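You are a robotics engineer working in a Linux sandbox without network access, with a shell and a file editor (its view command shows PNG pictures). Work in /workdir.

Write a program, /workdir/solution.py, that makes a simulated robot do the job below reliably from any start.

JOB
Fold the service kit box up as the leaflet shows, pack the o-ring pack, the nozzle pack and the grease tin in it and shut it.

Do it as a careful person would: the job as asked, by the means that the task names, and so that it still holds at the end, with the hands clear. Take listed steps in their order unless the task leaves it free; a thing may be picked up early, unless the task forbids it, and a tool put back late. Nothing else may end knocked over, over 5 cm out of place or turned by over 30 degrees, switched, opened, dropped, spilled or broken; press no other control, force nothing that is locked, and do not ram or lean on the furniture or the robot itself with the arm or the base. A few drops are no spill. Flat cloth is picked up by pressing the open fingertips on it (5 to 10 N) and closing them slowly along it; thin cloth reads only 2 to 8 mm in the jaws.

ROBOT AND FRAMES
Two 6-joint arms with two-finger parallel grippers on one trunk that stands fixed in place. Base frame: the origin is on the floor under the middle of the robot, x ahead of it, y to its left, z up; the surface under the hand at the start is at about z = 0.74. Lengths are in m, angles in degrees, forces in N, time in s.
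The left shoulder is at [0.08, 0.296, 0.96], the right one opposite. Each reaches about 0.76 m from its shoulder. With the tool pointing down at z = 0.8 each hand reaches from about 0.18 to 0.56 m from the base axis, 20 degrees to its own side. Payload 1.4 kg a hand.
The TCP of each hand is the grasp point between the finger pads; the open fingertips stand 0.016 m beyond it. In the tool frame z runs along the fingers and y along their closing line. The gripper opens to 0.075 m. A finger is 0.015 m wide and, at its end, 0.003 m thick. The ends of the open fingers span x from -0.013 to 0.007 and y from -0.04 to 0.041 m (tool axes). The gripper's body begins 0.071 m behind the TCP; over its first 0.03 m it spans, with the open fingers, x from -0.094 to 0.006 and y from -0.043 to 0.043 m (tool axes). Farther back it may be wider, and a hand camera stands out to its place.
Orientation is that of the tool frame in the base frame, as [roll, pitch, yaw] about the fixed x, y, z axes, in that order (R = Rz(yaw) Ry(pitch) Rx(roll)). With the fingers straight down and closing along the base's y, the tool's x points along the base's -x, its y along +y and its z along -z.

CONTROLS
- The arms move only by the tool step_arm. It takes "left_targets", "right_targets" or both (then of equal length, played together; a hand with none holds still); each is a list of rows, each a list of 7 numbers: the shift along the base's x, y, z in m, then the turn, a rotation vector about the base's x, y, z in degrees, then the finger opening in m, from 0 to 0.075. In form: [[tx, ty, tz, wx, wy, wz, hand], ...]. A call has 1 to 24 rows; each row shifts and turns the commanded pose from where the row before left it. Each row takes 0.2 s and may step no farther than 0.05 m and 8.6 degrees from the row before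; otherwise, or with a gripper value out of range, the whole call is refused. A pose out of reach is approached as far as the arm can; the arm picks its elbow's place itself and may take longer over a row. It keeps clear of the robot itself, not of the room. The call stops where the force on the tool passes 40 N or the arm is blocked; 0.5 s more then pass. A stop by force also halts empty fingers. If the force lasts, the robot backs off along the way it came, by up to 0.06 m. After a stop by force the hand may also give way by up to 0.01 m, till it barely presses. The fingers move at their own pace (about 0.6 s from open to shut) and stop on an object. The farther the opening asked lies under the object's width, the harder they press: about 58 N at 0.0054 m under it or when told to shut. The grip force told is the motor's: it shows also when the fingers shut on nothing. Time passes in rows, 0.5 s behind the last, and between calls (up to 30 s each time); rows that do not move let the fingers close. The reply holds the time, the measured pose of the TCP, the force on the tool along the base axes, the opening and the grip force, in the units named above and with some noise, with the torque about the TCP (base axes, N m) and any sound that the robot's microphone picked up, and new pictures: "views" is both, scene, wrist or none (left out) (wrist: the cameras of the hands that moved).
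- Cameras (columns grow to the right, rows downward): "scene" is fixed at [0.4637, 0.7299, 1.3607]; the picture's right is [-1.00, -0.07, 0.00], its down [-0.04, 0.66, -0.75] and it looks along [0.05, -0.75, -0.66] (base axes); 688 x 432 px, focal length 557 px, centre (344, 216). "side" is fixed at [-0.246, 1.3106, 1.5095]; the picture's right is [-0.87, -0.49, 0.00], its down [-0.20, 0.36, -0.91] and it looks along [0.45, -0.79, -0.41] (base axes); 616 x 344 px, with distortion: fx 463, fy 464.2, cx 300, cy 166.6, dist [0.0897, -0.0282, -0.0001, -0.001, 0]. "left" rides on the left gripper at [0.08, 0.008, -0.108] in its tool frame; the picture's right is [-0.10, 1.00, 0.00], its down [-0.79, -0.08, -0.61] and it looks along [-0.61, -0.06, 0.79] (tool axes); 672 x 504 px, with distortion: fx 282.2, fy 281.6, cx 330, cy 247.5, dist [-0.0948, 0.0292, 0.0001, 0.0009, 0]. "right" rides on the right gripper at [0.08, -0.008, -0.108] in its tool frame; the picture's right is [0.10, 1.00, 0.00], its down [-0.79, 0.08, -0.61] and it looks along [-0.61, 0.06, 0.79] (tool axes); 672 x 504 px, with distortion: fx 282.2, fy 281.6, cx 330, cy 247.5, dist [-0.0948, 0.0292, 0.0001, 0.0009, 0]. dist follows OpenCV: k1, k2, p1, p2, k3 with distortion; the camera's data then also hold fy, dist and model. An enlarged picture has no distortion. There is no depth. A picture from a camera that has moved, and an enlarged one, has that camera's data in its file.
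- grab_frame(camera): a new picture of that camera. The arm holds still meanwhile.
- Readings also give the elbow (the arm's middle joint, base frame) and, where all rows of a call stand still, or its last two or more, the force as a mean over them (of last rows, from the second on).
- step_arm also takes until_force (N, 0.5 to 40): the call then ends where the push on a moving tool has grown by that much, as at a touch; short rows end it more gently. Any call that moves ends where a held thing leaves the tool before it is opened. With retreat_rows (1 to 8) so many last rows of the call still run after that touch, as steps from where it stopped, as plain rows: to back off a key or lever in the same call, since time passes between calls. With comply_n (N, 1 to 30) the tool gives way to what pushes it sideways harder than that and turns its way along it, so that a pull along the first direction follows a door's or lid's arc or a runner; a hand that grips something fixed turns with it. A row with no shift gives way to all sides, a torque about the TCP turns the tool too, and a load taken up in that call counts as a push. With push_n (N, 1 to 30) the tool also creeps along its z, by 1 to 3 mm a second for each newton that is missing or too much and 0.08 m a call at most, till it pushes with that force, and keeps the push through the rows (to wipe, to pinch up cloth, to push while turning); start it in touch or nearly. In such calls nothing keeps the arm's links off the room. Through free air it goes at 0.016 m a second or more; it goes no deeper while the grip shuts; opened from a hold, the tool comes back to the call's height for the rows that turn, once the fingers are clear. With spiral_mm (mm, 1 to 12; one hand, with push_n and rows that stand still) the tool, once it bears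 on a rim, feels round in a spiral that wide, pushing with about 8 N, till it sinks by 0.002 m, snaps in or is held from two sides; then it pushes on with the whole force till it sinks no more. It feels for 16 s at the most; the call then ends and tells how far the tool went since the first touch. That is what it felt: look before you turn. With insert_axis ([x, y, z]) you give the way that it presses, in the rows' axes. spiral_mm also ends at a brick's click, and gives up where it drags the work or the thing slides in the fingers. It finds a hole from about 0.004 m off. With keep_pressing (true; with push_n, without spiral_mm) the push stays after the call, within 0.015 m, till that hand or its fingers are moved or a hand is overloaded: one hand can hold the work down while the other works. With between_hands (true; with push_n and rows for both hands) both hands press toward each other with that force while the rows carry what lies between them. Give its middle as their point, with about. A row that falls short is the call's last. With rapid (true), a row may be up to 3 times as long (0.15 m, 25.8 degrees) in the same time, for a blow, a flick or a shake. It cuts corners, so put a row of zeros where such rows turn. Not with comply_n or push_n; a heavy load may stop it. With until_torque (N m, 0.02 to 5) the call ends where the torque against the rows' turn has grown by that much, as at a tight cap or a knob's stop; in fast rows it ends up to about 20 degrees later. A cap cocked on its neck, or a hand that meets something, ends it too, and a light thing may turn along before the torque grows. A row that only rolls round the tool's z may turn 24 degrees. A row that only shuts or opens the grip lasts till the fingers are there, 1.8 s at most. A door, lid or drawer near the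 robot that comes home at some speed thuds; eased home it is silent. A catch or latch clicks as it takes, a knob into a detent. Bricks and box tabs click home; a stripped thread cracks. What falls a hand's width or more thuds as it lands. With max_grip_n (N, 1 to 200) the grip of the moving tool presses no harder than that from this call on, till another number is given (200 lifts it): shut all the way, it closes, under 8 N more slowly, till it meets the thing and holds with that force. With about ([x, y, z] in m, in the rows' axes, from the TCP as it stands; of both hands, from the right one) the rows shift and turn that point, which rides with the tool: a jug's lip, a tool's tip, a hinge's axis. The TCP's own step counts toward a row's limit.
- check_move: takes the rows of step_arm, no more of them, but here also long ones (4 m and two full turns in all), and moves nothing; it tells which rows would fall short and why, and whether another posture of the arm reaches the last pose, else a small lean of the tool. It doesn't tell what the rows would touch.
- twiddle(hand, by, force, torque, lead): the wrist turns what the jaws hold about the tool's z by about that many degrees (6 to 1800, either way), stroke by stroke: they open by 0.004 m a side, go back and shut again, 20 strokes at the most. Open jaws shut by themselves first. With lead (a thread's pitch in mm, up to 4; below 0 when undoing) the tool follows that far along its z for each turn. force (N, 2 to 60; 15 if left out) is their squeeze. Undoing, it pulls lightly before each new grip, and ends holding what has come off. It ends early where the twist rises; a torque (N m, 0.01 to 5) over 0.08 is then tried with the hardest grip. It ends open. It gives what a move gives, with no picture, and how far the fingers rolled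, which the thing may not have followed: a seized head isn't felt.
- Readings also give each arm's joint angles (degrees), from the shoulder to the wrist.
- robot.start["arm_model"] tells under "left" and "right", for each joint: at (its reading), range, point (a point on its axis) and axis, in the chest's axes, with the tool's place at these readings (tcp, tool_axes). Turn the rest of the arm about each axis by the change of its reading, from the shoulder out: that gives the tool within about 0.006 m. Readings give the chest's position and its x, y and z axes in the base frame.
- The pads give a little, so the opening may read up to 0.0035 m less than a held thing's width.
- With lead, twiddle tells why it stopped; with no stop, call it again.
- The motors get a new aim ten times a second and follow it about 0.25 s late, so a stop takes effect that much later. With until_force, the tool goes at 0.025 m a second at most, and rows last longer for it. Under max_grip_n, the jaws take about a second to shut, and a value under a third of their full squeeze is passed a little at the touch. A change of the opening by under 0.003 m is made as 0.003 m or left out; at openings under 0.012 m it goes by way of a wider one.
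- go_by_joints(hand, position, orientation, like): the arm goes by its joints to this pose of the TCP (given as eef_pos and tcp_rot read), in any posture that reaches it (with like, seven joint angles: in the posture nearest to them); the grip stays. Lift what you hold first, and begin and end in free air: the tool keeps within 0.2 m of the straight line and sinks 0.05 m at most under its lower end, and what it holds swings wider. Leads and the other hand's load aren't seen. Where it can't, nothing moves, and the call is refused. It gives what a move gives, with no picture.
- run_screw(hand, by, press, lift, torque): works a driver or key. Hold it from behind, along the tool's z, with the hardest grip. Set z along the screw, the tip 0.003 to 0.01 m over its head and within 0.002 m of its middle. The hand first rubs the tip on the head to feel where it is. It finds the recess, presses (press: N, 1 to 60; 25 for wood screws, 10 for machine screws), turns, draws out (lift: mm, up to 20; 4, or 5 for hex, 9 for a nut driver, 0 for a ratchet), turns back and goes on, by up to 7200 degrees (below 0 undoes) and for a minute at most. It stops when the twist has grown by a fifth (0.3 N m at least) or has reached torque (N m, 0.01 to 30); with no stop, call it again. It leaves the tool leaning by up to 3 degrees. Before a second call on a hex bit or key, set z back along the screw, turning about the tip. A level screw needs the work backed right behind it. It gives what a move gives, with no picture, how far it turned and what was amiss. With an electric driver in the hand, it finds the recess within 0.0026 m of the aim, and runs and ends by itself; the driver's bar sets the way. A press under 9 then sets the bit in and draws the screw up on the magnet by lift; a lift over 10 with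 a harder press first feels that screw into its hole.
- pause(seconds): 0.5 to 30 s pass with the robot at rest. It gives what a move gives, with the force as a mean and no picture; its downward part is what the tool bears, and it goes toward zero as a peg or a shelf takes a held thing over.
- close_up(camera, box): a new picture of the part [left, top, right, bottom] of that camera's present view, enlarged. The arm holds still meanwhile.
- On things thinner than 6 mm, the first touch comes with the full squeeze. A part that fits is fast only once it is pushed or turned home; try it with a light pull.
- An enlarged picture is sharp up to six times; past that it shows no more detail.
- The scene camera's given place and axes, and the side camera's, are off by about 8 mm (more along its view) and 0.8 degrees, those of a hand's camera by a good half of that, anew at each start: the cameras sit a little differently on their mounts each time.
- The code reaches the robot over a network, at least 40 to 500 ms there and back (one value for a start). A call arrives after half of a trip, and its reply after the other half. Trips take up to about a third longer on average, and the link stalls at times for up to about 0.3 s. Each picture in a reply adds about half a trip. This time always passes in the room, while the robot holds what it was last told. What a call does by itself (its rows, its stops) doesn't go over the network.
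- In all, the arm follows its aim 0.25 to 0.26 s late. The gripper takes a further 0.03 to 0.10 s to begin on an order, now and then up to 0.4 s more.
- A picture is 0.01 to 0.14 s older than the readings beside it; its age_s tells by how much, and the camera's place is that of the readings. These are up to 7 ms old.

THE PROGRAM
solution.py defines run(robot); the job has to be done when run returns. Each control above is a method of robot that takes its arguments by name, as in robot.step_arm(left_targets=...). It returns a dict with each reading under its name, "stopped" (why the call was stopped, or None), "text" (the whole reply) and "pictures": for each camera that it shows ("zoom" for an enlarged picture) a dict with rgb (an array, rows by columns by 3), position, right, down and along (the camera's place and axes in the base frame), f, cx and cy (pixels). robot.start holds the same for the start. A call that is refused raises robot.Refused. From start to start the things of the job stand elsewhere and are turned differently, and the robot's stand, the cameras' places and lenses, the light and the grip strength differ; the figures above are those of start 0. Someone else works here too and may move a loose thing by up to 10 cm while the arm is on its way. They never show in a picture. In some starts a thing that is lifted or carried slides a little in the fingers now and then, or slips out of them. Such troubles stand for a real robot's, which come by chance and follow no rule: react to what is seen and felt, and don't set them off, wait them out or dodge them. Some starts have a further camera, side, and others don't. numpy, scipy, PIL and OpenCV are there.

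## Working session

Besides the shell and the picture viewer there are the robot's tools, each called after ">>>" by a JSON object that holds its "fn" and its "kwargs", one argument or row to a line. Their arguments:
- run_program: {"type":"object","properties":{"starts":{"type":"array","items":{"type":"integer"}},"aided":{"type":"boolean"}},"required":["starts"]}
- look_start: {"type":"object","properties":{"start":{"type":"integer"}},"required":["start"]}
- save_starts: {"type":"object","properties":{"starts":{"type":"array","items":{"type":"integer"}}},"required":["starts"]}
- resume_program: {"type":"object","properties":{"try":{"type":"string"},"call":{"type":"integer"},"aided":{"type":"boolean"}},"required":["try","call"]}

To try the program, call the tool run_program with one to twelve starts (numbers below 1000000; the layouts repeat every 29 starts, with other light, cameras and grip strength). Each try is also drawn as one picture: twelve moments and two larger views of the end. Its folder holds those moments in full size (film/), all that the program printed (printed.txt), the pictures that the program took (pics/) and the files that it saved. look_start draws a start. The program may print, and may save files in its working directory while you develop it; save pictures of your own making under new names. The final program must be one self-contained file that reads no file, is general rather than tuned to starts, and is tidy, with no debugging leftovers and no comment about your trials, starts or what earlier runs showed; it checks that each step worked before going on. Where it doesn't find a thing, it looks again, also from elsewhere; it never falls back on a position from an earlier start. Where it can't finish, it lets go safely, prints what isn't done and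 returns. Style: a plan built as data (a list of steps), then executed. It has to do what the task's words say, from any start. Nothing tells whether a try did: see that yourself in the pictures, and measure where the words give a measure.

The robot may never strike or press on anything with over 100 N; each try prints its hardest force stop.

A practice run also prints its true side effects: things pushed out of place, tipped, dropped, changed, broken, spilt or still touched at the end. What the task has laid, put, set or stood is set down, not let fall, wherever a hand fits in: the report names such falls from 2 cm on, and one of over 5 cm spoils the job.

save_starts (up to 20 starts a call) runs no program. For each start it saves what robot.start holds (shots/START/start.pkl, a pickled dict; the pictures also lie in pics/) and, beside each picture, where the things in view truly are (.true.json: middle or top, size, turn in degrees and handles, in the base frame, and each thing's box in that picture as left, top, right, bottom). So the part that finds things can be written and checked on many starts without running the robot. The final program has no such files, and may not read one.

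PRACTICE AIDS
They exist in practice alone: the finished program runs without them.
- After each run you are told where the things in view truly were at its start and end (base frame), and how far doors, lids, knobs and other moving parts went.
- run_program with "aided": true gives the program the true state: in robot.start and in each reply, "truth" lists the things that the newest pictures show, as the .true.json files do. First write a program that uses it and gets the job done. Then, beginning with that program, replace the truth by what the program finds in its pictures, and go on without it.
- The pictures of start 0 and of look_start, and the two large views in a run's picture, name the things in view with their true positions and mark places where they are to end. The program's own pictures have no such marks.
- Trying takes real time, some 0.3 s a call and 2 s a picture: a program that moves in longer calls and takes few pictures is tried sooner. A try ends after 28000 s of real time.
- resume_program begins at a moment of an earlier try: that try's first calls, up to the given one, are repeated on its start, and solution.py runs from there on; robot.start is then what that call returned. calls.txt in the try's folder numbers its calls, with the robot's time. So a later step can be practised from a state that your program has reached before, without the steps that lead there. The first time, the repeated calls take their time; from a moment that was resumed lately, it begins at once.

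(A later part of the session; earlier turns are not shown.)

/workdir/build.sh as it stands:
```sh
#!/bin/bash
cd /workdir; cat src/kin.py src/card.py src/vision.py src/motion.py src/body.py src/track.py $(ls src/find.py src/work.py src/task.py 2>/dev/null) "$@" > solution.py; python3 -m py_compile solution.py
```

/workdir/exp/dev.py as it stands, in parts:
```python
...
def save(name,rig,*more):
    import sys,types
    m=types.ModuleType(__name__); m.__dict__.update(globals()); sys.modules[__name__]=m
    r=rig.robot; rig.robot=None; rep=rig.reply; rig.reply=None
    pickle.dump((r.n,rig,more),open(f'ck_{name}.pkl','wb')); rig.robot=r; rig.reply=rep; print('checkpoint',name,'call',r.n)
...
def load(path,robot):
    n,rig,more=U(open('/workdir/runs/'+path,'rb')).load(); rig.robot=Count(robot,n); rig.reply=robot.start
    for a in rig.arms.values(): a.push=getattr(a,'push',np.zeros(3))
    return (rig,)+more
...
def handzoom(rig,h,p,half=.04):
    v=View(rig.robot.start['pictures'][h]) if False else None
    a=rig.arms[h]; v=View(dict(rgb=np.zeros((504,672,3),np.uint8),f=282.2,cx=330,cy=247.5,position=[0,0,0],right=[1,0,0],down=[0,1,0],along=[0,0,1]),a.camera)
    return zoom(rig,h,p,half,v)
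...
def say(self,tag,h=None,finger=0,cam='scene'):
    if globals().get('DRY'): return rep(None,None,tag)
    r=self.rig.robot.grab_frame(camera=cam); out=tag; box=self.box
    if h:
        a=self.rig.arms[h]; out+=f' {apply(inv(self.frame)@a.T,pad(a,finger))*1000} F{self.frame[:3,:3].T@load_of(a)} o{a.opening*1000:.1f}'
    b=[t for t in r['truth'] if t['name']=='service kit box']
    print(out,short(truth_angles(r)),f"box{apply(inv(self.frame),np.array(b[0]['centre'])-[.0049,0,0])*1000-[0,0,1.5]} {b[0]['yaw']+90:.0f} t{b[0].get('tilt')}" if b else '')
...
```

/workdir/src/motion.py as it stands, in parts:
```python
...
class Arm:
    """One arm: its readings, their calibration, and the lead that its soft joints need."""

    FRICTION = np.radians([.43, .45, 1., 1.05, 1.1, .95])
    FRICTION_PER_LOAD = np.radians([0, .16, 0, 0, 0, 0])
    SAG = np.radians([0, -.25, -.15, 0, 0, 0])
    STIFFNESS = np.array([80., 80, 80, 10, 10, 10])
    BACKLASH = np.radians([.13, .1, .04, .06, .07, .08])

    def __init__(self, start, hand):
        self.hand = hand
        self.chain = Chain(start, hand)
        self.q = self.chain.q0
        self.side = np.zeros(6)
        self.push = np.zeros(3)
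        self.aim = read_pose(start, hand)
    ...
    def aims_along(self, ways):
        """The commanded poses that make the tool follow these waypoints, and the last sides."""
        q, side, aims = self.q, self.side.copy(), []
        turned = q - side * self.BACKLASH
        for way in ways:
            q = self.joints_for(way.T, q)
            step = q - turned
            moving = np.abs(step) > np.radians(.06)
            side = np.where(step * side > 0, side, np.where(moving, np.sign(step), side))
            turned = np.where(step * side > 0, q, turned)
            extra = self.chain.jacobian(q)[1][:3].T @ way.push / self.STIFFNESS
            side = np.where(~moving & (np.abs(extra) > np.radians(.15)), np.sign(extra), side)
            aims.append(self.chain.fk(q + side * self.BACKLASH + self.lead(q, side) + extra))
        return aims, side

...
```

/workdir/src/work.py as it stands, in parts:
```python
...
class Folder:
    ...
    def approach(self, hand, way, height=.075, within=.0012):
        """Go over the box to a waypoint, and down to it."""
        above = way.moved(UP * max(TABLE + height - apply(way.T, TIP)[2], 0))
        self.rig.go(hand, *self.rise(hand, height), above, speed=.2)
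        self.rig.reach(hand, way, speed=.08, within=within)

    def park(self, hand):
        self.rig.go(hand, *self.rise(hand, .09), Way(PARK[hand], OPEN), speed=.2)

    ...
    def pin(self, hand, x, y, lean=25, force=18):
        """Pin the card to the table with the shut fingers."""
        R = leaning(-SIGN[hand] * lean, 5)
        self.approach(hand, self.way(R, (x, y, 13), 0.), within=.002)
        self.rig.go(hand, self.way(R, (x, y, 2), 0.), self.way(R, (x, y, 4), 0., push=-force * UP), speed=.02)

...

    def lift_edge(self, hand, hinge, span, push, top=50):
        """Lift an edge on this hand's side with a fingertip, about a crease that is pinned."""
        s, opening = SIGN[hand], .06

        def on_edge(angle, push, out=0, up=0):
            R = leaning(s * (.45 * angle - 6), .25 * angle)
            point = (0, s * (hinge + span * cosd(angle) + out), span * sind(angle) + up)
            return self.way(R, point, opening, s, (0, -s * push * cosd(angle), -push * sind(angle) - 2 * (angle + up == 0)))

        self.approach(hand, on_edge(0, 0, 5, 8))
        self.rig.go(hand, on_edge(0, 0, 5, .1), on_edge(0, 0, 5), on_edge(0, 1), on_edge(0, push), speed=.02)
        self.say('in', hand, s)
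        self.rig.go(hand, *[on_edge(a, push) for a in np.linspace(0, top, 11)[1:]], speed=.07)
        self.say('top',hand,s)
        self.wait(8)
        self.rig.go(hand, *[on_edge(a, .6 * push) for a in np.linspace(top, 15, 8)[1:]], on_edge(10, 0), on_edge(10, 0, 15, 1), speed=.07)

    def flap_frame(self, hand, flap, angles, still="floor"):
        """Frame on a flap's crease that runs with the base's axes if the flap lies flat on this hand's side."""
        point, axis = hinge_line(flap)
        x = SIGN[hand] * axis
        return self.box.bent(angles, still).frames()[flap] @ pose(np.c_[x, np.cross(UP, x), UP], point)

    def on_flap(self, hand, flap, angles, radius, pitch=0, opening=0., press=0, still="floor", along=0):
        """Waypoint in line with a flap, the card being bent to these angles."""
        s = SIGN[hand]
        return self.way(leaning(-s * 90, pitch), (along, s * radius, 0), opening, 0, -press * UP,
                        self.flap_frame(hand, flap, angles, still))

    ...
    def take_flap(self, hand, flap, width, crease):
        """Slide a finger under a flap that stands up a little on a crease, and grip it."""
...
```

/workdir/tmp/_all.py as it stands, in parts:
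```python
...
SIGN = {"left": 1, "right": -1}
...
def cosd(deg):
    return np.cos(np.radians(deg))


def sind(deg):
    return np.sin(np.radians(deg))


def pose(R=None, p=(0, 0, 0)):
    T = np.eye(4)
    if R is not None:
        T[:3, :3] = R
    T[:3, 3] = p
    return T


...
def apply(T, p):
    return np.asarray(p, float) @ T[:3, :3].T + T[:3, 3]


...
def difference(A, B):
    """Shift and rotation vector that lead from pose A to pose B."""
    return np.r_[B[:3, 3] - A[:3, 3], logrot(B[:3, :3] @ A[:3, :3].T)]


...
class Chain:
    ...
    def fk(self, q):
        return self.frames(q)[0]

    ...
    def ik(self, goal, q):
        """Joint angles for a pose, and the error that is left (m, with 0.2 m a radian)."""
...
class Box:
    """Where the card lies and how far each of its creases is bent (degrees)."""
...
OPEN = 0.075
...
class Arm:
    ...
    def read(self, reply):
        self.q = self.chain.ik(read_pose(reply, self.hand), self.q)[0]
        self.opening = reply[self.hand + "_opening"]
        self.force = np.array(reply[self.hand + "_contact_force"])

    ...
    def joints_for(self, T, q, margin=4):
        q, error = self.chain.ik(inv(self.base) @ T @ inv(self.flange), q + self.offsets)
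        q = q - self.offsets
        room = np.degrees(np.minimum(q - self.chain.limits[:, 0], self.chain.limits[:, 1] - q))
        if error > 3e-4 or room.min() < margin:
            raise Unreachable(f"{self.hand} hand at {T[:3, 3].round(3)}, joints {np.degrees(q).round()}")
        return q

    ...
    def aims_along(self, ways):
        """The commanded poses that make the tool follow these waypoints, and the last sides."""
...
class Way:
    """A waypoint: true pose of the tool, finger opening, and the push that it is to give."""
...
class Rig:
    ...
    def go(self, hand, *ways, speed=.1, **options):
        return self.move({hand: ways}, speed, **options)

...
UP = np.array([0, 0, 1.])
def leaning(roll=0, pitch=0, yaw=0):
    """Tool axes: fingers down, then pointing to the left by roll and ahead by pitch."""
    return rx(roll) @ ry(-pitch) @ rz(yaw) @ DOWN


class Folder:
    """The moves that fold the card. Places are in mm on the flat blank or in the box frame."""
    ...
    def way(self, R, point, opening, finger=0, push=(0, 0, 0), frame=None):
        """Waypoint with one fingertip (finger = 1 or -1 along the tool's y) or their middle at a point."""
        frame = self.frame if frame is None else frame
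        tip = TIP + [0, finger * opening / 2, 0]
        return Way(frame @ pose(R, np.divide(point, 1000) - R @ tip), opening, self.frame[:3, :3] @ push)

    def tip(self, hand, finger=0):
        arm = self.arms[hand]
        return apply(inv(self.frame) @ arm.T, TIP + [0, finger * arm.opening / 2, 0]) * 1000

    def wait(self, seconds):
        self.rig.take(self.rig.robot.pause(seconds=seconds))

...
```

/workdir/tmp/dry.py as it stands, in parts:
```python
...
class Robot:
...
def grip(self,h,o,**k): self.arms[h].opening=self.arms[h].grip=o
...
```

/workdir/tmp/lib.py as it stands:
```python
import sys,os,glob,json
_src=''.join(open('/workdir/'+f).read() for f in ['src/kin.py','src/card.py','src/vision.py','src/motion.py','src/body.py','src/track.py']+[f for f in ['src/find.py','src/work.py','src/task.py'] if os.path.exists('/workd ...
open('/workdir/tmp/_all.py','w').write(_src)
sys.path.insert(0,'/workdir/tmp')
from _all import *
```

>>> {"fn": "resume_program", "kwargs": {
  "try": "033_start2",
  "call": 305,
  "aided": true
}}

```text
start 2: the program ran to its end; ended at 731 s after 28 calls; force stops 0; side effects: kit mailer is still touched; kit mailer front is still touched; kit mailer inner is still touched; picture: runs/035_start2/film.png
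truly, at the start (base frame, m): service kit box middle [0.372, -0.001, 0.741], turned -94.0 degrees; o-ring pack middle [0.488, 0.232, 0.749], turned -163.0 degrees; service kit box inside top [0.374, -0.001, 0.743], turned -94.0 degrees; nozzle pack middle [0.469, -0.18, 0.749], turned 25.0 degrees; grease tin middle [0.334, -0.26, 0.749], turned -130.0 degrees; service kit box right front ear middle [0.27, -0.103, 0.741], turned to -0.0 degrees (shut 90.0, open 0.0); service kit box left front ear middle [0.286, 0.115, 0.741], turned to -0.0 degrees (shut 90.0, open 0.0); service kit box right side middle [0.364, -0.11, 0.741], turned to 0.0 degrees (shut 90.0, open 0.0); service kit box left side middle [0.38, 0.108, 0.741], turned to 0.0 degrees (shut 90.0, open 0.0); service kit box front wall middle [0.281, 0.006, 0.741], turned to -0.0 degrees (shut 90.0, open 0.0); service kit box wall top middle [0.255, 0.008, 0.741], turned to -0.0 degrees (shut 90.0, open 0.0); service kit box inner wall middle [0.23, 0.01, 0.741], turned to 0.0 degrees (shut 90.0, open 0.0); service kit box left back ear middle [0.471, 0.101, 0.741], turned to 0.0 degrees (shut 90.0, open 0.0); service kit box right back ear middle [0.455, -0.116, 0.741], turned to 0.0 degrees (shut 90.0, open 0.0); service kit box back wall middle [0.464, -0.008, 0.741], turned to -0.0 degrees (shut 90.0, open 0.0); service kit box left lid wing middle [0.56, 0.084, 0.741], turned to 0.0 degrees (shut 90.0, open 0.0)
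truly, at the end (base frame, m): service kit box middle [0.377, 0.053, 0.741], turned -178.0 degrees; o-ring pack middle [0.501, 0.298, 0.749], turned 180.0 degrees; service kit box inside top [0.377, 0.052, 0.743], turned -178.0 degrees; nozzle pack middle [0.443, -0.3, 0.749], turned 0.0 degrees; grease tin middle [0.317, -0.298, 0.749], turned -130.0 degrees; service kit box wall top middle [0.374, 0.121, 0.79], turned to 14.3 degrees (shut 90.0, open 0.0); service kit box inner wall middle [0.375, 0.107, 0.775], turned to 127.5 degrees (shut 90.0, open 0.0); service kit box front wall middle [0.374, 0.122, 0.764], turned to 90.5 degrees (shut 90.0, open 0.0); service kit box right front ear middle [0.315, 0.117, 0.766], turned to 89.9 degrees (shut 90.0, open 0.0); service kit box left front ear middle [0.434, 0.121, 0.766], turned to 89.9 degrees (shut 90.0, open 0.0); service kit box back wall middle [0.379, -0.038, 0.741], turned to 0.1 degrees (shut 90.0, open 0.0); service kit box right back ear middle [0.316, -0.015, 0.766], turned to 88.9 degrees (shut 90.0, open 0.0); service kit box left back ear middle [0.442, -0.01, 0.766], turned to 90.5 degrees (shut 90.0, open 0.0); service kit box right side middle [0.288, 0.051, 0.764], turned to 85.5 degrees (shut 90.0, open 0.0); service kit box left side middle [0.465, 0.056, 0.764], turned to 85.5 degrees (shut 90.0, open 0.0); service kit box lid middle [0.382, -0.125, 0.742], turned to -0.1 degrees (shut 90.0, open 0.0)
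truly, parts that move: service kit box right front ear turns from 90 (shut) to 0 (open) degrees: -0 at the start, -0 to 93.9 on the way, 89.9 at the end; service kit box left front ear turns from 90 (shut) to 0 (open) degrees: -0 at the start, -0 to 93.8 on the way, 89.9 at the end; service kit box right side turns from 90 (shut) to 0 (open) degrees: 0 at the start, 0 to 85.5 on the way, 85.5 at the end; service kit box left side turns from 90 (shut) to 0 (open) degrees: 0 at the start, 0 to 85.5 on the way, 85.5 at the end; service kit box front wall turns from 90 (shut) to 0 (open) degrees: -0 at the start, -0 to 90.5 on the way, 90.5 at the end; service kit box wall top turns from 90 (shut) to 0 (open) degrees: -0 at the start, -0 to 14.3 on the way, 14.3 at the end; service kit box inner wall turns from 90 (shut) to 0 (open) degrees: 0 at the start, 0 to 127.5 on the way, 127.5 at the end; service kit box left back ear turns from 90 (shut) to 0 (open) degrees: 0 at the start, 0 to 90.5 on the way, 90.5 at the end
raised [-1.7 72.7 42.2] F[-0.6 -2.6  0.5] o75.0 IW=66 FW=86 RBE=89 RFE=93 LFE=89 LBE=90 RS=83 LS=81 box[ 0.   0.  -0.5] -88 t0
over [-3.3 71.9 41.3] F[-0.6 -2.5 -0.4] o39.6 IW=66 FW=86 RFE=94 LFE=94 RBE=89 LBE=90 RS=83 LS=81 box[ 0.   0.  -0.5] -88 t0
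t90 [-2.  70.2 43.5] F[-0.1 -1.  -1.5] o36.6 IW=77 FW=90 RFE=94 LFE=94 RBE=89 LBE=90 RS=83 LS=81 box[ 0.   0.  -0.5] -88 t0
t120 [-1.6 72.5 45.8] F[-0.1  0.2 -3.6] o30.6 WT=5 IW=101 FW=89 RFE=94 LFE=91 RBE=89 LBE=90 RS=83 LS=81 box[ 0.   0.  -0.5] -88 t0
t150 [-1.2 71.  38.9] F[-0.  -0.2 -6.8] o22.1 WT=9 IW=117 FW=90 RFE=90 LFE=90 RBE=89 LBE=90 RS=84 LS=83 box[ 0.   0.  -0.5] -88 t0
t180 [-1.1 70.5 37.8] F[  0.7  -0.5 -11. ] o16.3 WT=12 IW=123 FW=90 RFE=90 LFE=90 RBE=89 LBE=90 RS=84 LS=84 box[ 0.   0.  -0.5] -88 t0
pinched [-1.3 70.2 38. ] F[  0.7  -0.7 -11.2] o14.0 WT=14 IW=127 FW=90 RFE=90 LFE=90 RBE=89 LBE=90 RS=85 LS=85 box[-0.  -1.  -0.5] -88 t0
checkpoint pinched call 333
```

```bash
cd /workdir; cat > exp/e25.py <<'E'
def run(robot):
    rig,box=load('035_start2/ck_pinched.pkl',robot); f=Folder(rig,box)
    def at(z,op,push): return f.way(leaning(),(0,71,z),op,1,(0,0,-push))
    rig.go('left',at(33,.024,5),at(19,.024,5),speed=.02); f.say('down','left',1)
    for op in (.019,.015,.011,0):
        rig.go('left',at(19,op,3),speed=.02); f.wait(.5); f.say(f'op{op}','left',1)
    handzoom(rig,'left',f.box.at(-60,-50,20),.06)
    save('pinched',rig,f.box)
    f.wait(3); rig.go('left',at(19,.05,0)); f.say('open','left',1); handzoom(rig,'left',f.box.at(-60,-50,20),.06)
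E
./build.sh exp/dev.py exp/e25.py
```

```text
(no output)
```

>>> {"fn": "resume_program", "kwargs": {
  "try": "035_start2",
  "call": 333,
  "aided": true
}}

```text
start 2: the program ran to its end; ended at 750 s after 19 calls; force stops 0; side effects: kit mailer is still touched; kit mailer front is still touched; picture: runs/036_start2/film.png
truly, at the start (base frame, m): service kit box middle [0.372, -0.001, 0.741], turned -94.0 degrees; o-ring pack middle [0.488, 0.232, 0.749], turned -163.0 degrees; service kit box inside top [0.374, -0.001, 0.743], turned -94.0 degrees; nozzle pack middle [0.469, -0.18, 0.749], turned 25.0 degrees; grease tin middle [0.334, -0.26, 0.749], turned -130.0 degrees; service kit box right front ear middle [0.27, -0.103, 0.741], turned to -0.0 degrees (shut 90.0, open 0.0); service kit box left front ear middle [0.286, 0.115, 0.741], turned to -0.0 degrees (shut 90.0, open 0.0); service kit box right side middle [0.364, -0.11, 0.741], turned to 0.0 degrees (shut 90.0, open 0.0); service kit box left side middle [0.38, 0.108, 0.741], turned to 0.0 degrees (shut 90.0, open 0.0); service kit box front wall middle [0.281, 0.006, 0.741], turned to -0.0 degrees (shut 90.0, open 0.0); service kit box wall top middle [0.255, 0.008, 0.741], turned to -0.0 degrees (shut 90.0, open 0.0); service kit box inner wall middle [0.23, 0.01, 0.741], turned to 0.0 degrees (shut 90.0, open 0.0); service kit box left back ear middle [0.471, 0.101, 0.741], turned to 0.0 degrees (shut 90.0, open 0.0); service kit box right back ear middle [0.455, -0.116, 0.741], turned to 0.0 degrees (shut 90.0, open 0.0); service kit box back wall middle [0.464, -0.008, 0.741], turned to -0.0 degrees (shut 90.0, open 0.0); service kit box left lid wing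 middle [0.56, 0.084, 0.741], turned to 0.0 degrees (shut 90.0, open 0.0)
truly, at the end (base frame, m): service kit box middle [0.376, 0.053, 0.741], turned -178.0 degrees; o-ring pack middle [0.501, 0.298, 0.749], turned 180.0 degrees; service kit box inside top [0.377, 0.052, 0.743], turned -178.0 degrees; nozzle pack middle [0.443, -0.3, 0.749], turned 0.0 degrees; grease tin middle [0.317, -0.298, 0.749], turned -130.0 degrees; service kit box inner wall middle [0.375, 0.103, 0.789], turned to 75.5 degrees (shut 90.0, open 0.0); service kit box front wall middle [0.374, 0.125, 0.764], turned to 83.9 degrees (shut 90.0, open 0.0); service kit box wall top middle [0.374, 0.126, 0.789], turned to 30.3 degrees (shut 90.0, open 0.0); service kit box right front ear middle [0.314, 0.118, 0.767], turned to 88.8 degrees (shut 90.0, open 0.0); service kit box left front ear middle [0.435, 0.122, 0.767], turned to 88.8 degrees (shut 90.0, open 0.0); service kit box back wall middle [0.379, -0.038, 0.741], turned to 0.1 degrees (shut 90.0, open 0.0); service kit box right back ear middle [0.315, -0.015, 0.767], turned to 88.9 degrees (shut 90.0, open 0.0); service kit box left back ear middle [0.442, -0.01, 0.767], turned to 90.5 degrees (shut 90.0, open 0.0); service kit box right side middle [0.287, 0.051, 0.764], turned to 83.6 degrees (shut 90.0, open 0.0); service kit box left side middle [0.465, 0.056, 0.764], turned to 83.6 degrees (shut 90.0, open 0.0); service kit box lid middle [0.382, -0.125, 0.742], turned to -0.1 degrees (shut 90.0, open 0.0)
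truly, parts that move: service kit box right front ear turns from 90 (shut) to 0 (open) degrees: -0 at the start, -0 to 93.9 on the way, 88.8 at the end; service kit box left front ear turns from 90 (shut) to 0 (open) degrees: -0 at the start, -0 to 93.8 on the way, 88.8 at the end; service kit box right side turns from 90 (shut) to 0 (open) degrees: 0 at the start, 0 to 87.7 on the way, 83.6 at the end; service kit box left side turns from 90 (shut) to 0 (open) degrees: 0 at the start, 0 to 87.7 on the way, 83.6 at the end; service kit box front wall turns from 90 (shut) to 0 (open) degrees: -0 at the start, -0 to 90.7 on the way, 83.9 at the end; service kit box wall top turns from 90 (shut) to 0 (open) degrees: -0 at the start, -0 to 57.1 on the way, 30.3 at the end; service kit box inner wall turns from 90 (shut) to 0 (open) degrees: 0 at the start, 0 to 127.8 on the way, 75.5 at the end; service kit box left back ear turns from 90 (shut) to 0 (open) degrees: 0 at the start, 0 to 90.5 on the way, 90.5 at the end
down [-1.6 70.6 23.7] F[-0.3  0.1 -8.8] o24.2 IW=128 WT=18 FW=90 RFE=90 LFE=90 RBE=89 LBE=90 RS=86 LS=86 box[-0.  -1.  -0.5] -88 t0
op0.019 [-1.5 70.4 23.5] F[-0.   0.1 -6. ] o20.5 IW=127 WT=24 FW=90 RFE=90 LFE=90 RBE=89 LBE=90 RS=87 LS=87 box[-0.  -1.  -0.5] -88 t0
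op0.015 [-1.  70.8 22.7] F[-0.1  0.  -5.6] o15.9 IW=124 WT=37 FW=90 RFE=90 LFE=90 RBE=89 LBE=90 RS=87 LS=87 box[-0.  -1.  -0.5] -88 t0
op0.011 [-1.3 71.  20.5] F[-0.2  0.2 -4.5] o12.0 IW=122 WT=49 FW=90 RFE=90 LFE=90 RBE=89 LBE=90 RS=87 LS=87 box[-0.  -1.  -0.5] -88 t0
op0 [-1.1 70.9 19.5] F[ 0.3  0.8 -3. ] o8.0 IW=123 WT=57 FW=91 RFE=90 LFE=90 RBE=89 LBE=90 RS=88 LS=88 box[-1.  -1.  -0.5] -88 t0
checkpoint pinched call 348
open [-1.7 74.  18.7] F[-0.5 -0.2 -1.3] o50.1 IW=76 FW=84 WT=30 RFE=89 LFE=89 RBE=89 LBE=90 RS=84 LS=84 box[-1.  -1.  -0.5] -88 t0
```

```bash
cd /workdir; python3 - <<'E'
s=open('src/work.py').read()
s=s.replace("def lift_edge(self, hand, hinge, span, push, top=50):","def lift_edge(self, hand, hinge, span, push, top=50, opening=.06, rolls=(-6, 16)):").replace("        s, opening = SIGN[hand], .06\n\n        def on_edge","        s = SIGN[hand]\n\n        def on_edge").replace("R = leaning(s * (.45 * angle - 6), .25 * angle)","R = leaning(s * np.interp(angle, (0, top), rolls), .25 * angle)")
open('src/work.py','w').write(s)
E
cat > exp/e26.py <<'E'
def run(robot):
    rig,box=load('032_start2/ck_turned.pkl',robot); f=Folder(rig,box)
    f.pin('right',-12,86,38,24); f.say('pin','right')
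    f.lift_edge('left',114,49.8,10,42,.024,(-12,6)); f.say('lifted'); f.park('left'); f.park('right'); f.box.angles['wall top']=12; f.look('look')
    save('lifted',rig,f.box)
    r=f.take_flap('left','inner wall',42.9,'wall top'); f.say(f'taken {r}','left')
    def on(t,front=0,press=2,op=0.): return f.on_flap('left','inner wall',{'front wall':front,'wall top':t-8,'inner wall':8},r,0,op,press)
    for a,b in ((38,70),(70,110)):
        rig.go('left',*[on(t) for t in np.linspace(a,b,5)[1:]],speed=.06); f.say(f't{b}','left')
    f.wait(5)
    rig.go('left',*[on(t) for t in np.linspace(110,60,6)[1:]],speed=.06)
    f.pin('right',0,-10,30,22)
    rig.go('left',*[on(60,a,-4) for a in np.linspace(0,45,6)[1:]],speed=.06); f.say('front','left')
    rig.go('left',*[on(60,a,0) for a in np.linspace(45,20,4)[1:]],speed=.06)
    rig.grip('left',.02); f.say('let','left')
    f.park('left'); f.look('look')
    save('rolled',rig,f.box)
E
cd tmp; python3 dry.py exp/e26.py; cd ..; ./build.sh exp/dev.py exp/e26.py
```

```text
pin 
in 
top arms=9(rail/rail)
lifted arms=11(rail/rail)
taken 28.142985768160926 table=24(leftrail)
t70 
t110 
front 
let 
end 
time 68.00000000000003
```

>>> {"fn": "resume_program", "kwargs": {
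  "try": "032_start2",
  "call": 262,
  "aided": true
}}

```text
start 2: the program ran to its end; ended at 706 s after 54 calls; force stops 0; side effects: kit mailer is still touched; picture: runs/037_start2/film.png
truly, at the start (base frame, m): service kit box middle [0.372, -0.001, 0.741], turned -94.0 degrees; o-ring pack middle [0.488, 0.232, 0.749], turned -163.0 degrees; service kit box inside top [0.374, -0.001, 0.743], turned -94.0 degrees; nozzle pack middle [0.469, -0.18, 0.749], turned 25.0 degrees; grease tin middle [0.334, -0.26, 0.749], turned -130.0 degrees; service kit box right front ear middle [0.27, -0.103, 0.741], turned to -0.0 degrees (shut 90.0, open 0.0); service kit box left front ear middle [0.286, 0.115, 0.741], turned to -0.0 degrees (shut 90.0, open 0.0); service kit box right side middle [0.364, -0.11, 0.741], turned to 0.0 degrees (shut 90.0, open 0.0); service kit box left side middle [0.38, 0.108, 0.741], turned to 0.0 degrees (shut 90.0, open 0.0); service kit box front wall middle [0.281, 0.006, 0.741], turned to -0.0 degrees (shut 90.0, open 0.0); service kit box wall top middle [0.255, 0.008, 0.741], turned to -0.0 degrees (shut 90.0, open 0.0); service kit box inner wall middle [0.23, 0.01, 0.741], turned to 0.0 degrees (shut 90.0, open 0.0); service kit box left back ear middle [0.471, 0.101, 0.741], turned to 0.0 degrees (shut 90.0, open 0.0); service kit box right back ear middle [0.455, -0.116, 0.741], turned to 0.0 degrees (shut 90.0, open 0.0); service kit box back wall middle [0.464, -0.008, 0.741], turned to -0.0 degrees (shut 90.0, open 0.0); service kit box left lid wing middle [0.56, 0.084, 0.741], turned to 0.0 degrees (shut 90.0, open 0.0)
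truly, at the end (base frame, m): service kit box middle [0.376, 0.056, 0.741], turned 176.0 degrees; o-ring pack middle [0.501, 0.298, 0.749], turned 180.0 degrees; service kit box inside top [0.376, 0.054, 0.743], turned 176.0 degrees; nozzle pack middle [0.443, -0.3, 0.749], turned 0.0 degrees; grease tin middle [0.317, -0.298, 0.749], turned -130.0 degrees; service kit box back wall middle [0.371, -0.036, 0.741], turned to 0.2 degrees (shut 90.0, open 0.0); service kit box right back ear middle [0.308, -0.006, 0.767], turned to 89.1 degrees (shut 90.0, open 0.0); service kit box left back ear middle [0.436, -0.013, 0.767], turned to 90.7 degrees (shut 90.0, open 0.0); service kit box right side middle [0.287, 0.061, 0.764], turned to 83.2 degrees (shut 90.0, open 0.0); service kit box left side middle [0.465, 0.05, 0.764], turned to 83.5 degrees (shut 90.0, open 0.0); service kit box right front ear middle [0.32, 0.123, 0.767], turned to 93.6 degrees (shut 90.0, open 0.0); service kit box front wall middle [0.382, 0.147, 0.742], turned to 0.1 degrees (shut 90.0, open 0.0); service kit box left front ear middle [0.442, 0.123, 0.767], turned to 78.0 degrees (shut 90.0, open 0.0); service kit box wall top middle [0.384, 0.173, 0.742], turned to 0.1 degrees (shut 90.0, open 0.0); service kit box lid middle [0.365, -0.122, 0.742], turned to -0.0 degrees (shut 90.0, open 0.0); service kit box inner wall middle [0.385, 0.199, 0.742], turned to -0.1 degrees (shut 90.0, open 0.0)
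truly, parts that move: service kit box right front ear turns from 90 (shut) to 0 (open) degrees: -0 at the start, -0 to 93.7 on the way, 93.6 at the end; service kit box left front ear turns from 90 (shut) to 0 (open) degrees: -0 at the start, -0 to 78 on the way, 78 at the end; service kit box right side turns from 90 (shut) to 0 (open) degrees: 0 at the start, 0 to 83.3 on the way, 83.2 at the end; service kit box left side turns from 90 (shut) to 0 (open) degrees: 0 at the start, 0 to 92.2 on the way, 83.5 at the end; service kit box front wall turns from 90 (shut) to 0 (open) degrees: -0 at the start, -0.2 to 1.9 on the way, 0.1 at the end; service kit box wall top turns from 90 (shut) to 0 (open) degrees: -0 at the start, -0.1 to 12.8 on the way, 0.1 at the end; service kit box inner wall turns from 90 (shut) to 0 (open) degrees: 0 at the start, -0.3 to 11.4 on the way, -0.1 at the end; service kit box left back ear turns from 90 (shut) to 0 (open) degrees: 0 at the start, 0 to 90.8 on the way, 90.7 at the end
  call 269 ['stopped in row 15 (right hand): the arm was blocked; the commanded pose is now the measure']
pin [-13.7  84.3   4.1] F[ 0.   0.3 -0.6] o0.0 RFE=94 LFE=78 RS=83 LS=84 RBE=89 LBE=91 box[ 0.  -0.   0.5] -89 t0
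in [  7.6 157.4   1. ] F[ 0.2 -8.5  0.1] o24.6 RFE=94 LFE=78 RS=83 LS=84 RBE=89 LBE=91 box[-3.1 -4.9  0.5] 268 t0
top [ 10.2 148.4  23.7] F[-2.5 -7.3  2.5] o24.6 IW=11 WT=13 RFE=94 LFE=78 RS=83 LS=84 RBE=89 LBE=91 box[-6.2 -8.9  0.5] 266 t0
lifted RFE=94 LFE=78 RS=83 LS=84 RBE=89 LBE=91 box[-6.2 -8.9  0.5] 267 t0
look box[366.1  49. ] -93.4 LS=83 LFE=78 LBE=91 RS=83 RFE=94 RBE=89
checkpoint lifted call 286
taken 44.94111241970986 [  0.7 159.3  32.1] F[ 0.4 -1.8 -0.3] o0.0 LFE=78 RFE=94 LS=84 RS=83 LBE=91 RBE=89 box[0.  0.  0.5] 267 t0
t70 [  3.  137.7  45.3] F[ 0.1 -0.6  1. ] o0.0 LFE=78 RFE=94 LS=84 RS=83 LBE=91 RBE=89 box[0.  0.  0.5] 267 t0
t110 [ 3.8 99.1 43.6] F[-0.1 -1.6  2.3] o0.0 LFE=78 RFE=94 LS=84 RS=83 LBE=91 RBE=89 box[0.  0.  0.5] 267 t0
front [ 2.7 93.1 91.7] F[-0.  -1.2  1.6] o0.0 RBE=89 LBE=91 RS=83 RFE=94 LS=84 LFE=78 box[ 4.6  7.3 -0.5] 266 t0
let [  3.3 126.9  66. ] F[-0.3 -1.3  1. ] o20.0 RBE=89 LBE=91 RS=83 RFE=94 LFE=78 LS=84 box[ 4.6  7.3 -0.5] 266 t0
look box[371.1  56. ] -93.4 LS=84 LFE=78 LBE=91 RS=83 RFE=94 RBE=89
checkpoint rolled call 316
```

```bash
cd /workdir/tmp; python3 - <<'E'
from dry import *
rig,box=load('032_start2/ck_turned.pkl',Robot()); f=Folder(rig,box); a=rig.arms['right']
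def off(w,forces):
    a.q=a.joints_for(w.T,a.chain.q0); 
    for F in forces:
        aim=a.aims_along([Way(w.T,0,-F*UP)])[0][0]; d=difference(a.chain.fk(a.q),aim); print(F,d[:3]*1000,round(np.linalg.norm(d[:3])*1000),np.degrees(d[3:]),np.degrees(a.chain.ik(aim,a.q)[0]-a.q))
off(f.way(leaning(38,5),(-12,86,4),0),(12,18,21,24))
off(f.way(leaning(30,5),(0,-10,4),0),(18,22))
f=Folder(rig,Box(pose(None,[.36,0,.74])))
off(f.way(leaning(36,0,90),(52,-48,6),.06),(26,))
E
grep -n "" /workdir/runs/037_start2/calls.txt | sed -n 263,272p
```

```text
12 [-20.7 -52.9 -51.4] 77 [-13.4   3.1  -1.2] [-0.6  2.   3.3  7.3  6.9 -3. ]
18 [-36.8 -79.6 -78.1] 117 [-19.9   5.4  -1. ] [-0.6  4.1  4.6 10.4  9.8 -3.9]
21 [-45.4 -93.5 -90.1] 138 [-23.2   6.6  -0.8] [-0.6  5.2  5.2 11.9 11.3 -4.4]
24 [ -54.3 -107.9 -101.1] 157 [-26.4   7.7  -0.5] [-0.6  6.3  5.8 13.5 12.7 -4.9]
18 [-34.5 -63.8 -55.8] 92 [-16.    4.7  -0.2] [-0.6  3.5  4.   6.7  9.7 -3.4]
22 [-44.3 -77.5 -67.7] 112 [-19.4   6.    0.2] [-0.6  4.7  4.7  8.  11.6 -4. ]
26 [-75.1 -72.5 -62.9] 122 [-17.6  13.6  -1.3] [-0.6  5.6  5.4  9.5  9.8 -0.9]
263:263 609.3 s step_arm
264:264 611.1 s step_arm
265:265 612.2 s step_arm
266:266 613.2 s step_arm
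267:267 614.3 s step_arm
268:268 615.3 s step_arm
269:269 619.4 s step_arm
270:270 619.5 s grab_frame
271:271 622.8 s step_arm
272:272 624.6 s step_arm
```

```bash
cd /workdir; python3 - <<'E'
s=open('src/motion.py').read()
s=s.replace("""            side = np.where(~moving &""","""            extra /= max(np.abs(extra).max() / self.MOST_LEAD, 1)
            side = np.where(~moving &""").replace("    BACKLASH =","    MOST_LEAD = np.radians(9)\n    BACKLASH =")
open('src/motion.py','w').write(s)
s=open('src/work.py').read()
s=s.replace("self.way(R, (x, y, 4), 0., push=-force * UP)","self.way(R, (x, y, 4), 0., push=force * np.array([0, -.18 * SIGN[hand], -1]))")
s=s.replace("""    def on_flap(self, hand, flap, angles, radius, pitch=0, opening=0., press=0, still="floor", along=0):""","""    def on_flap(self, hand, flap, angles, radius, pitch=0, opening=0., press=0, still="floor", along=0, push=(0, 0, 0)):""").replace("opening, 0, -press * UP,\n                        self.flap_frame","opening, 0, push - press * UP,\n                        self.flap_frame")
open('src/work.py','w').write(s)
E
cat > exp/e26.py <<'E'
def run(robot):
    rig,box=load('032_start2/ck_lifted.pkl',robot); f=Folder(rig,box)
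    r=f.take_flap('left','inner wall',42.9,'front wall')
    f.pin('right',0,-10,30,20); f.say('pin','right')
    def on(t,front,p,op=0.): 
        iw=min(t/2,11); return f.on_flap('left','inner wall',{'front wall':front,'wall top':t-iw,'inner wall':iw},r,0,op,push=p*np.array([0,-sind(front),cosd(front)]))
    last=(0,38,0)
    for nxt in ((16,42,3),(30,46,3),(50,48,3),(75,50,2),(95,32,0)):
        rig.go('left',*[on(*v) for v in np.linspace(last,nxt,5)[1:]],speed=.06); f.say(f't{nxt}','left'); last=nxt
    f.wait(5)
    rig.go('left',*[on(*v) for v in np.linspace(last,(50,25,0),6)[1:]],speed=.06)
    rig.grip('left',.02); f.say('let','left')
    f.park('left'); f.look('look')
    save('rolled',rig,f.box)
E
cd tmp; python3 dry.py exp/e26.py; cd ..; ./build.sh exp/dev.py exp/e26.py
```

```text
pin 
t(16, 42, 3) 
t(30, 46, 3) 
t(50, 48, 3) 
t(75, 50, 2) arms=-32(wrist/wrist) joint left=10(4)
t(95, 32, 0) arms=-34(wrist/wrist) joint left=10(4)
let arms=-15(wrist/wrist)
end 
time 36.2
```

```bash
cd /workdir; python3 - <<'E'
s=open('exp/e26.py').read()
s=s.replace("""((16,42,3),(30,46,3),(50,48,3),(75,50,2),(95,32,0)):
""","""((16,42,3),(30,46,3),(50,48,3),(60,30,0),(85,22,0),(105,20,0)):
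        if nxt[0]==85: f.park('right')
""")
open('exp/e26.py','w').write(s)
E
cd tmp; python3 dry.py exp/e26.py; cd ..; ./build.sh exp/dev.py exp/e26.py
```

```text
pin 
t(16, 42, 3) 
t(30, 46, 3) 
t(50, 48, 3) 
t(60, 30, 0) 
t(85, 22, 0) 
t(105, 20, 0) 
let 
end 
time 42.6
```

>>> {"fn": "resume_program", "kwargs": {
  "try": "032_start2",
  "call": 283,
  "aided": true
}}

```text
start 2: the program ran to its end; ended at 703 s after 29 calls; force stops 0; side effects: none; picture: runs/038_start2/film.png
truly, at the start (base frame, m): service kit box middle [0.372, -0.001, 0.741], turned -94.0 degrees; o-ring pack middle [0.488, 0.232, 0.749], turned -163.0 degrees; service kit box inside top [0.374, -0.001, 0.743], turned -94.0 degrees; nozzle pack middle [0.469, -0.18, 0.749], turned 25.0 degrees; grease tin middle [0.334, -0.26, 0.749], turned -130.0 degrees; service kit box right front ear middle [0.27, -0.103, 0.741], turned to -0.0 degrees (shut 90.0, open 0.0); service kit box left front ear middle [0.286, 0.115, 0.741], turned to -0.0 degrees (shut 90.0, open 0.0); service kit box right side middle [0.364, -0.11, 0.741], turned to 0.0 degrees (shut 90.0, open 0.0); service kit box left side middle [0.38, 0.108, 0.741], turned to 0.0 degrees (shut 90.0, open 0.0); service kit box front wall middle [0.281, 0.006, 0.741], turned to -0.0 degrees (shut 90.0, open 0.0); service kit box wall top middle [0.255, 0.008, 0.741], turned to -0.0 degrees (shut 90.0, open 0.0); service kit box inner wall middle [0.23, 0.01, 0.741], turned to 0.0 degrees (shut 90.0, open 0.0); service kit box left back ear middle [0.471, 0.101, 0.741], turned to 0.0 degrees (shut 90.0, open 0.0); service kit box right back ear middle [0.455, -0.116, 0.741], turned to 0.0 degrees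 (shut 90.0, open 0.0); service kit box back wall middle [0.464, -0.008, 0.741], turned to -0.0 degrees (shut 90.0, open 0.0); service kit box left lid wing middle [0.56, 0.084, 0.741], turned to 0.0 degrees (shut 90.0, open 0.0)
truly, at the end (base frame, m): service kit box middle [0.377, 0.051, 0.742], turned -178.0 degrees; o-ring pack middle [0.501, 0.298, 0.749], turned 180.0 degrees; service kit box inside top [0.378, 0.049, 0.743], turned -178.0 degrees; nozzle pack middle [0.443, -0.3, 0.749], turned 0.0 degrees; grease tin middle [0.317, -0.298, 0.749], turned -130.0 degrees; service kit box inner wall middle [0.373, 0.173, 0.785], turned to 43.0 degrees (shut 90.0, open 0.0); service kit box lid flap middle [0.386, -0.209, 0.742], turned to 0.0 degrees (shut 90.0, open 0.0); service kit box wall top middle [0.374, 0.164, 0.762], turned to 8.1 degrees (shut 90.0, open 0.0); adjusting knob middle [0.405, -0.57, 0.853], turned -90.0 degrees; service kit box right front ear middle [0.314, 0.113, 0.767], turned to 93.3 degrees (shut 90.0, open 0.0); service kit box right lid wing middle [0.285, -0.134, 0.742], turned to 0.9 degrees (shut 90.0, open 0.0); service kit box front wall middle [0.374, 0.141, 0.751], turned to 23.8 degrees (shut 90.0, open 0.0); folded work t-shirt middle [0.378, 0.553, 0.769], turned -89.0 degrees; service kit box lid middle [0.384, -0.127, 0.742], turned to -0.0 degrees (shut 90.0, open 0.0); folded work t-shirt middle [0.385, 0.556, 0.749], turned -91.0 degrees; service kit box left front ear middle [0.437, 0.121, 0.768], turned to 84.5 degrees (shut 90.0, open 0.0)
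truly, parts that move: service kit box right front ear turns from 90 (shut) to 0 (open) degrees: -0 at the start, -0 to 93.6 on the way, 93.3 at the end; service kit box left front ear turns from 90 (shut) to 0 (open) degrees: -0 at the start, -0 to 84.5 on the way, 84.5 at the end; service kit box right side turns from 90 (shut) to 0 (open) degrees: 0 at the start, 0 to 83.2 on the way, 83.1 at the end; service kit box left side turns from 90 (shut) to 0 (open) degrees: 0 at the start, 0 to 83.6 on the way, 81.1 at the end; service kit box front wall turns from 90 (shut) to 0 (open) degrees: -0 at the start, -0 to 66.3 on the way, 23.8 at the end; service kit box wall top turns from 90 (shut) to 0 (open) degrees: -0 at the start, -1.2 to 20.9 on the way, 8.1 at the end; service kit box inner wall turns from 90 (shut) to 0 (open) degrees: 0 at the start, -0.8 to 78.9 on the way, 43 at the end; service kit box left back ear turns from 90 (shut) to 0 (open) degrees: 0 at the start, 0 to 90.7 on the way, 90.5 at the end
pin [ -3.  -10.1  -0.3] F[ -0.3   2.2 -18.5] o0.0 IW=3 WT=4 FW=32 LBE=91 RBE=89 LS=83 RS=83 RFE=93 LFE=78 box[-1.2 -7.  -0.5] -88 t0
t(16, 42, 3) [ -3.8 112.2  60.8] F[ 0.  -0.6  0.6] o2.1 IW=4 WT=5 FW=46 LBE=91 RBE=89 LS=82 RS=83 RFE=93 LFE=80 box[-1.2 -7.  -0.5] -89 t0
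t(30, 46, 3) [-3.6 98.4 68.9] F[ 0.3 -0.4 -1.3] o2.1 IW=8 WT=9 FW=56 LBE=91 RBE=89 LS=81 RS=83 RFE=93 LFE=82 box[-1.2 -6.  -0.5] -89 t0
t(50, 48, 3) [-3.7 81.6 73.8] F[ 0.4  0.8 -4.2] o2.1 IW=14 WT=14 FW=66 LBE=91 RBE=89 RFE=93 LS=81 RS=83 LFE=84 box[-1.2 -6.  -0.5] -89 t0
t(60, 30, 0) [ -3.4 104.3  60.3] F[ 0.1  0.9 -5. ] o2.1 IW=29 WT=20 FW=39 LBE=91 RBE=89 RFE=93 LS=81 RS=83 LFE=84 box[-1.2 -6.  -0.5] -89 t0
t(85, 22, 0) [ -2.8 100.2  53.2] F[ 0.2  1.2 -3.8] o2.1 IW=55 WT=21 FW=30 RFE=93 LFE=84 RS=83 LS=81 RBE=89 LBE=90 box[-0.2 -7.   0.5] -89 t0
t(105, 20, 0) [-2.9 94.2 47.6] F[-0.4  2.  -3.5] o2.1 IW=78 WT=20 FW=26 RFE=93 LFE=84 RS=83 LS=81 RBE=89 LBE=90 box[-0.2 -7.   0.5] -89 t0
let [ -2.9 120.2  48.4] F[-0.4 -0.4 -1.4] o20.0 IW=43 WT=8 FW=24 RFE=93 LFE=84 RS=83 LS=81 RBE=89 LBE=90 box[-0.1 -2.   0.5] -88 t0
look box[372.1  51. ] -88.3 FW=24 WT=8 IW=43 LS=83 LFE=84 LBE=91 RS=83 RFE=93 RBE=89
checkpoint rolled call 312
```

```bash
cd /workdir; python3 - <<'E'
s=open('src/work.py').read()
a=s.index('    def flap_frame')
s=s[:a]+'''    def prise(self, hand, hinge, span, behind, x=0, top=50, squeeze=11, press=13):
        """Bend up a flat flap on this hand's side: one fingertip pins the card behind the crease,
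        the other bears on the flap's edge and lifts it as the hand rolls."""
        s = SIGN[hand]

        def astride(angle, press=0, gap=0, up=0, shut=False):
            reach, height = behind + span * cosd(angle) + gap, span * sind(angle) - 3
            R = leaning(s * np.degrees(np.arctan2(height, reach)), 4 + .2 * angle)
            way = self.way(R, (x, s * (hinge - behind), 3 + up), np.hypot(reach, height) / 1000, -s, -press * UP)
            way.opening *= not shut
            return way

        self.approach(hand, astride(0, 0, 6, 7))
        self.rig.go(hand, astride(0, 0, 6), astride(0, press, 6), speed=.02)
        self.say('down', hand, -s)
        self.rig.grip(hand, 0., max_grip_n=squeeze)
        self.say('in', hand, -s)
        self.rig.go(hand, *[astride(a, press, shut=True) for a in np.linspace(0, top / 2, 6)[1:]], speed=.04)
        self.say('half', hand, -s)
        self.rig.go(hand, *[astride(a, press, shut=True) for a in np.linspace(top / 2, top, 6)[1:]], speed=.04)
        self.say('top', hand, -s)
        self.wait(4)
        self.rig.go(hand, *[astride(a, press, shut=True) for a in np.linspace(top, .45 * top, 6)[1:]], speed=.05)
        self.rig.go(hand, astride(.45 * top, 0), speed=.05)
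        self.rig.grip(hand, OPEN, max_grip_n=200)

'''+s[a:]
open('src/work.py','w').write(s)
E
cat > exp/e27.py <<'E'
def run(robot):
    rig,box=load('032_start2/ck_turned.pkl',robot); f=Folder(rig,box)
    f.prise('left',114,49.8,13,-15); f.say('prised'); f.park('left'); f.box.angles['wall top']=18; f.look('look')
    save('prised',rig,f.box)
E
cd tmp; python3 dry.py exp/e27.py; cd ..; ./build.sh exp/dev.py exp/e27.py
```

```text
down 
in 
half 
top 
prised 
end 
time 18.799999999999997
```

>>> {"fn": "resume_program", "kwargs": {
  "try": "032_start2",
  "call": 262,
  "aided": true
}}

```text
start 2: the program ran to its end; ended at 640 s after 21 calls; force stops 0; side effects: none; picture: runs/039_start2/film.png
truly, at the start (base frame, m): service kit box middle [0.372, -0.001, 0.741], turned -94.0 degrees; o-ring pack middle [0.488, 0.232, 0.749], turned -163.0 degrees; service kit box inside top [0.374, -0.001, 0.743], turned -94.0 degrees; nozzle pack middle [0.469, -0.18, 0.749], turned 25.0 degrees; grease tin middle [0.334, -0.26, 0.749], turned -130.0 degrees; service kit box right front ear middle [0.27, -0.103, 0.741], turned to -0.0 degrees (shut 90.0, open 0.0); service kit box left front ear middle [0.286, 0.115, 0.741], turned to -0.0 degrees (shut 90.0, open 0.0); service kit box right side middle [0.364, -0.11, 0.741], turned to 0.0 degrees (shut 90.0, open 0.0); service kit box left side middle [0.38, 0.108, 0.741], turned to 0.0 degrees (shut 90.0, open 0.0); service kit box front wall middle [0.281, 0.006, 0.741], turned to -0.0 degrees (shut 90.0, open 0.0); service kit box wall top middle [0.255, 0.008, 0.741], turned to -0.0 degrees (shut 90.0, open 0.0); service kit box inner wall middle [0.23, 0.01, 0.741], turned to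 0.0 degrees (shut 90.0, open 0.0); service kit box left back ear middle [0.471, 0.101, 0.741], turned to 0.0 degrees (shut 90.0, open 0.0); service kit box right back ear middle [0.455, -0.116, 0.741], turned to 0.0 degrees (shut 90.0, open 0.0); service kit box back wall middle [0.464, -0.008, 0.741], turned to -0.0 degrees (shut 90.0, open 0.0); service kit box left lid wing middle [0.56, 0.084, 0.741], turned to 0.0 degrees (shut 90.0, open 0.0)
truly, at the end (base frame, m): service kit box middle [0.377, 0.057, 0.742], turned -179.0 degrees; o-ring pack middle [0.501, 0.298, 0.749], turned 180.0 degrees; service kit box inside top [0.377, 0.055, 0.743], turned -179.0 degrees; nozzle pack middle [0.443, -0.3, 0.749], turned 0.0 degrees; grease tin middle [0.317, -0.298, 0.749], turned -130.0 degrees; service kit box inner wall middle [0.374, 0.2, 0.742], turned to -0.2 degrees (shut 90.0, open 0.0); service kit box lid flap middle [0.382, -0.203, 0.742], turned to -0.0 degrees (shut 90.0, open 0.0); service kit box wall top middle [0.374, 0.175, 0.742], turned to 0.5 degrees (shut 90.0, open 0.0); service kit box right front ear middle [0.315, 0.119, 0.767], turned to 93.7 degrees (shut 90.0, open 0.0); adjusting knob middle [0.405, -0.57, 0.853], turned -90.0 degrees; service kit box front wall middle [0.375, 0.149, 0.742], turned to -0.1 degrees (shut 90.0, open 0.0); service kit box right lid wing middle [0.282, -0.126, 0.742], turned to 1.0 degrees (shut 90.0, open 0.0); folded work t-shirt middle [0.378, 0.553, 0.769], turned -89.0 degrees; folded work t-shirt middle [0.385, 0.556, 0.749], turned -91.0 degrees; service kit box lid middle [0.38, -0.121, 0.742], turned to 0.0 degrees (shut 90.0, open 0.0); service kit box left front ear middle [0.437, 0.13, 0.767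], turned to 78.0 degrees (shut 90.0, open 0.0)
truly, parts that move: service kit box right front ear turns from 90 (shut) to 0 (open) degrees: -0 at the start, -0 to 98.5 on the way, 93.7 at the end; service kit box left front ear turns from 90 (shut) to 0 (open) degrees: -0 at the start, -0 to 78 on the way, 78 at the end; service kit box right side turns from 90 (shut) to 0 (open) degrees: 0 at the start, 0 to 86 on the way, 83.5 at the end; service kit box left side turns from 90 (shut) to 0 (open) degrees: 0 at the start, 0 to 83.7 on the way, 83.5 at the end; service kit box front wall turns from 90 (shut) to 0 (open) degrees: -0 at the start, -0.1 to -0 on the way, -0.1 at the end; service kit box wall top turns from 90 (shut) to 0 (open) degrees: -0 at the start, -0 to 0.8 on the way, 0.5 at the end; service kit box inner wall turns from 90 (shut) to 0 (open) degrees: 0 at the start, -0.3 to 0.1 on the way, -0.2 at the end; service kit box left back ear turns from 90 (shut) to 0 (open) degrees: 0 at the start, 0 to 90.8 on the way, 90.5 at the end
down [-15.1 101.7   2.3] F[ -0.3   0.  -13.2] o68.5 RFE=94 LFE=78 RS=83 LS=84 RBE=89 LBE=91 box[ 0.  -0.   0.5] -89 t0
in [-15.1 109.    1.7] F[ -0.5  -0.4 -13.5] o59.1 RFE=94 LFE=78 RS=83 LS=84 RBE=89 LBE=91 box[ 0.1  3.  -0.5] -89 t0
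half [-16.  112.6   3. ] F[ -0.5  -0.8 -11.7] o46.2 RFE=94 LFE=78 RS=83 LS=84 RBE=89 LBE=91 box[ 0.  -0.   0.5] -89 t0
top [-16.7 116.2   4.6] F[-0.7 -0.7 -8. ] o9.9 RFE=98 LFE=78 RS=86 LS=84 RBE=89 LBE=91 box[-0.9  3.   0.5] -89 t0
prised RFE=94 LFE=78 RS=84 LS=84 RBE=89 LBE=90 box[-1.  -2.   0.5] -89 t0
look box[372.1  57. ] -88.9 LS=83 LFE=78 LBE=91 RS=83 RFE=94 RBE=89
checkpoint prised call 283
```

```bash
cd /workdir; cat > exp/e27.py <<'E'
def run(robot):
    rig,box=load('032_start2/ck_turned.pkl',robot); f=Folder(rig,box); self=f
    hand,hinge,span,behind,x,s,press='left',114,49.8,15,-15,1,22
    def astride(angle, press=0, gap=0, up=0, shut=False):
            reach, height = behind + span * cosd(angle) + gap, span * sind(angle) - 3
            R = leaning(s * np.degrees(np.arctan2(height, reach)), 4 + .2 * angle)
            way = self.way(R, (x, s * (hinge - behind), 3 + up), np.hypot(reach, height) / 1000, -s, -press * UP)
            way.opening *= not shut
            return way
    def show(tag):
        f.say(tag,hand,-1); print('   B',f.tip(hand,1),rig.reply['left_grip_force']); handzoom(rig,hand,apply(rig.arms[hand].T,[0,rig.arms[hand].opening/2,.016]),.025)
    self.approach(hand, astride(0, 0, 5, 7))
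    self.rig.go(hand, astride(0, 0, 5), astride(0, 5, 5), speed=.02); show('down')
    rig.grip(hand,0.,max_grip_n=6); show('in')
    self.rig.go(hand, astride(0, press, shut=True), speed=.02); show('press')
    rig.grip(hand,0.,max_grip_n=13); show('squeeze')
    for a in (4,8,14,22,32,42,52):
        self.rig.go(hand, astride(a, press, shut=True), speed=.03); show(f'a{a}')
        if rig.arms[hand].opening<.04: break
E
./build.sh exp/dev.py exp/e27.py
```

```text
(no output)
```

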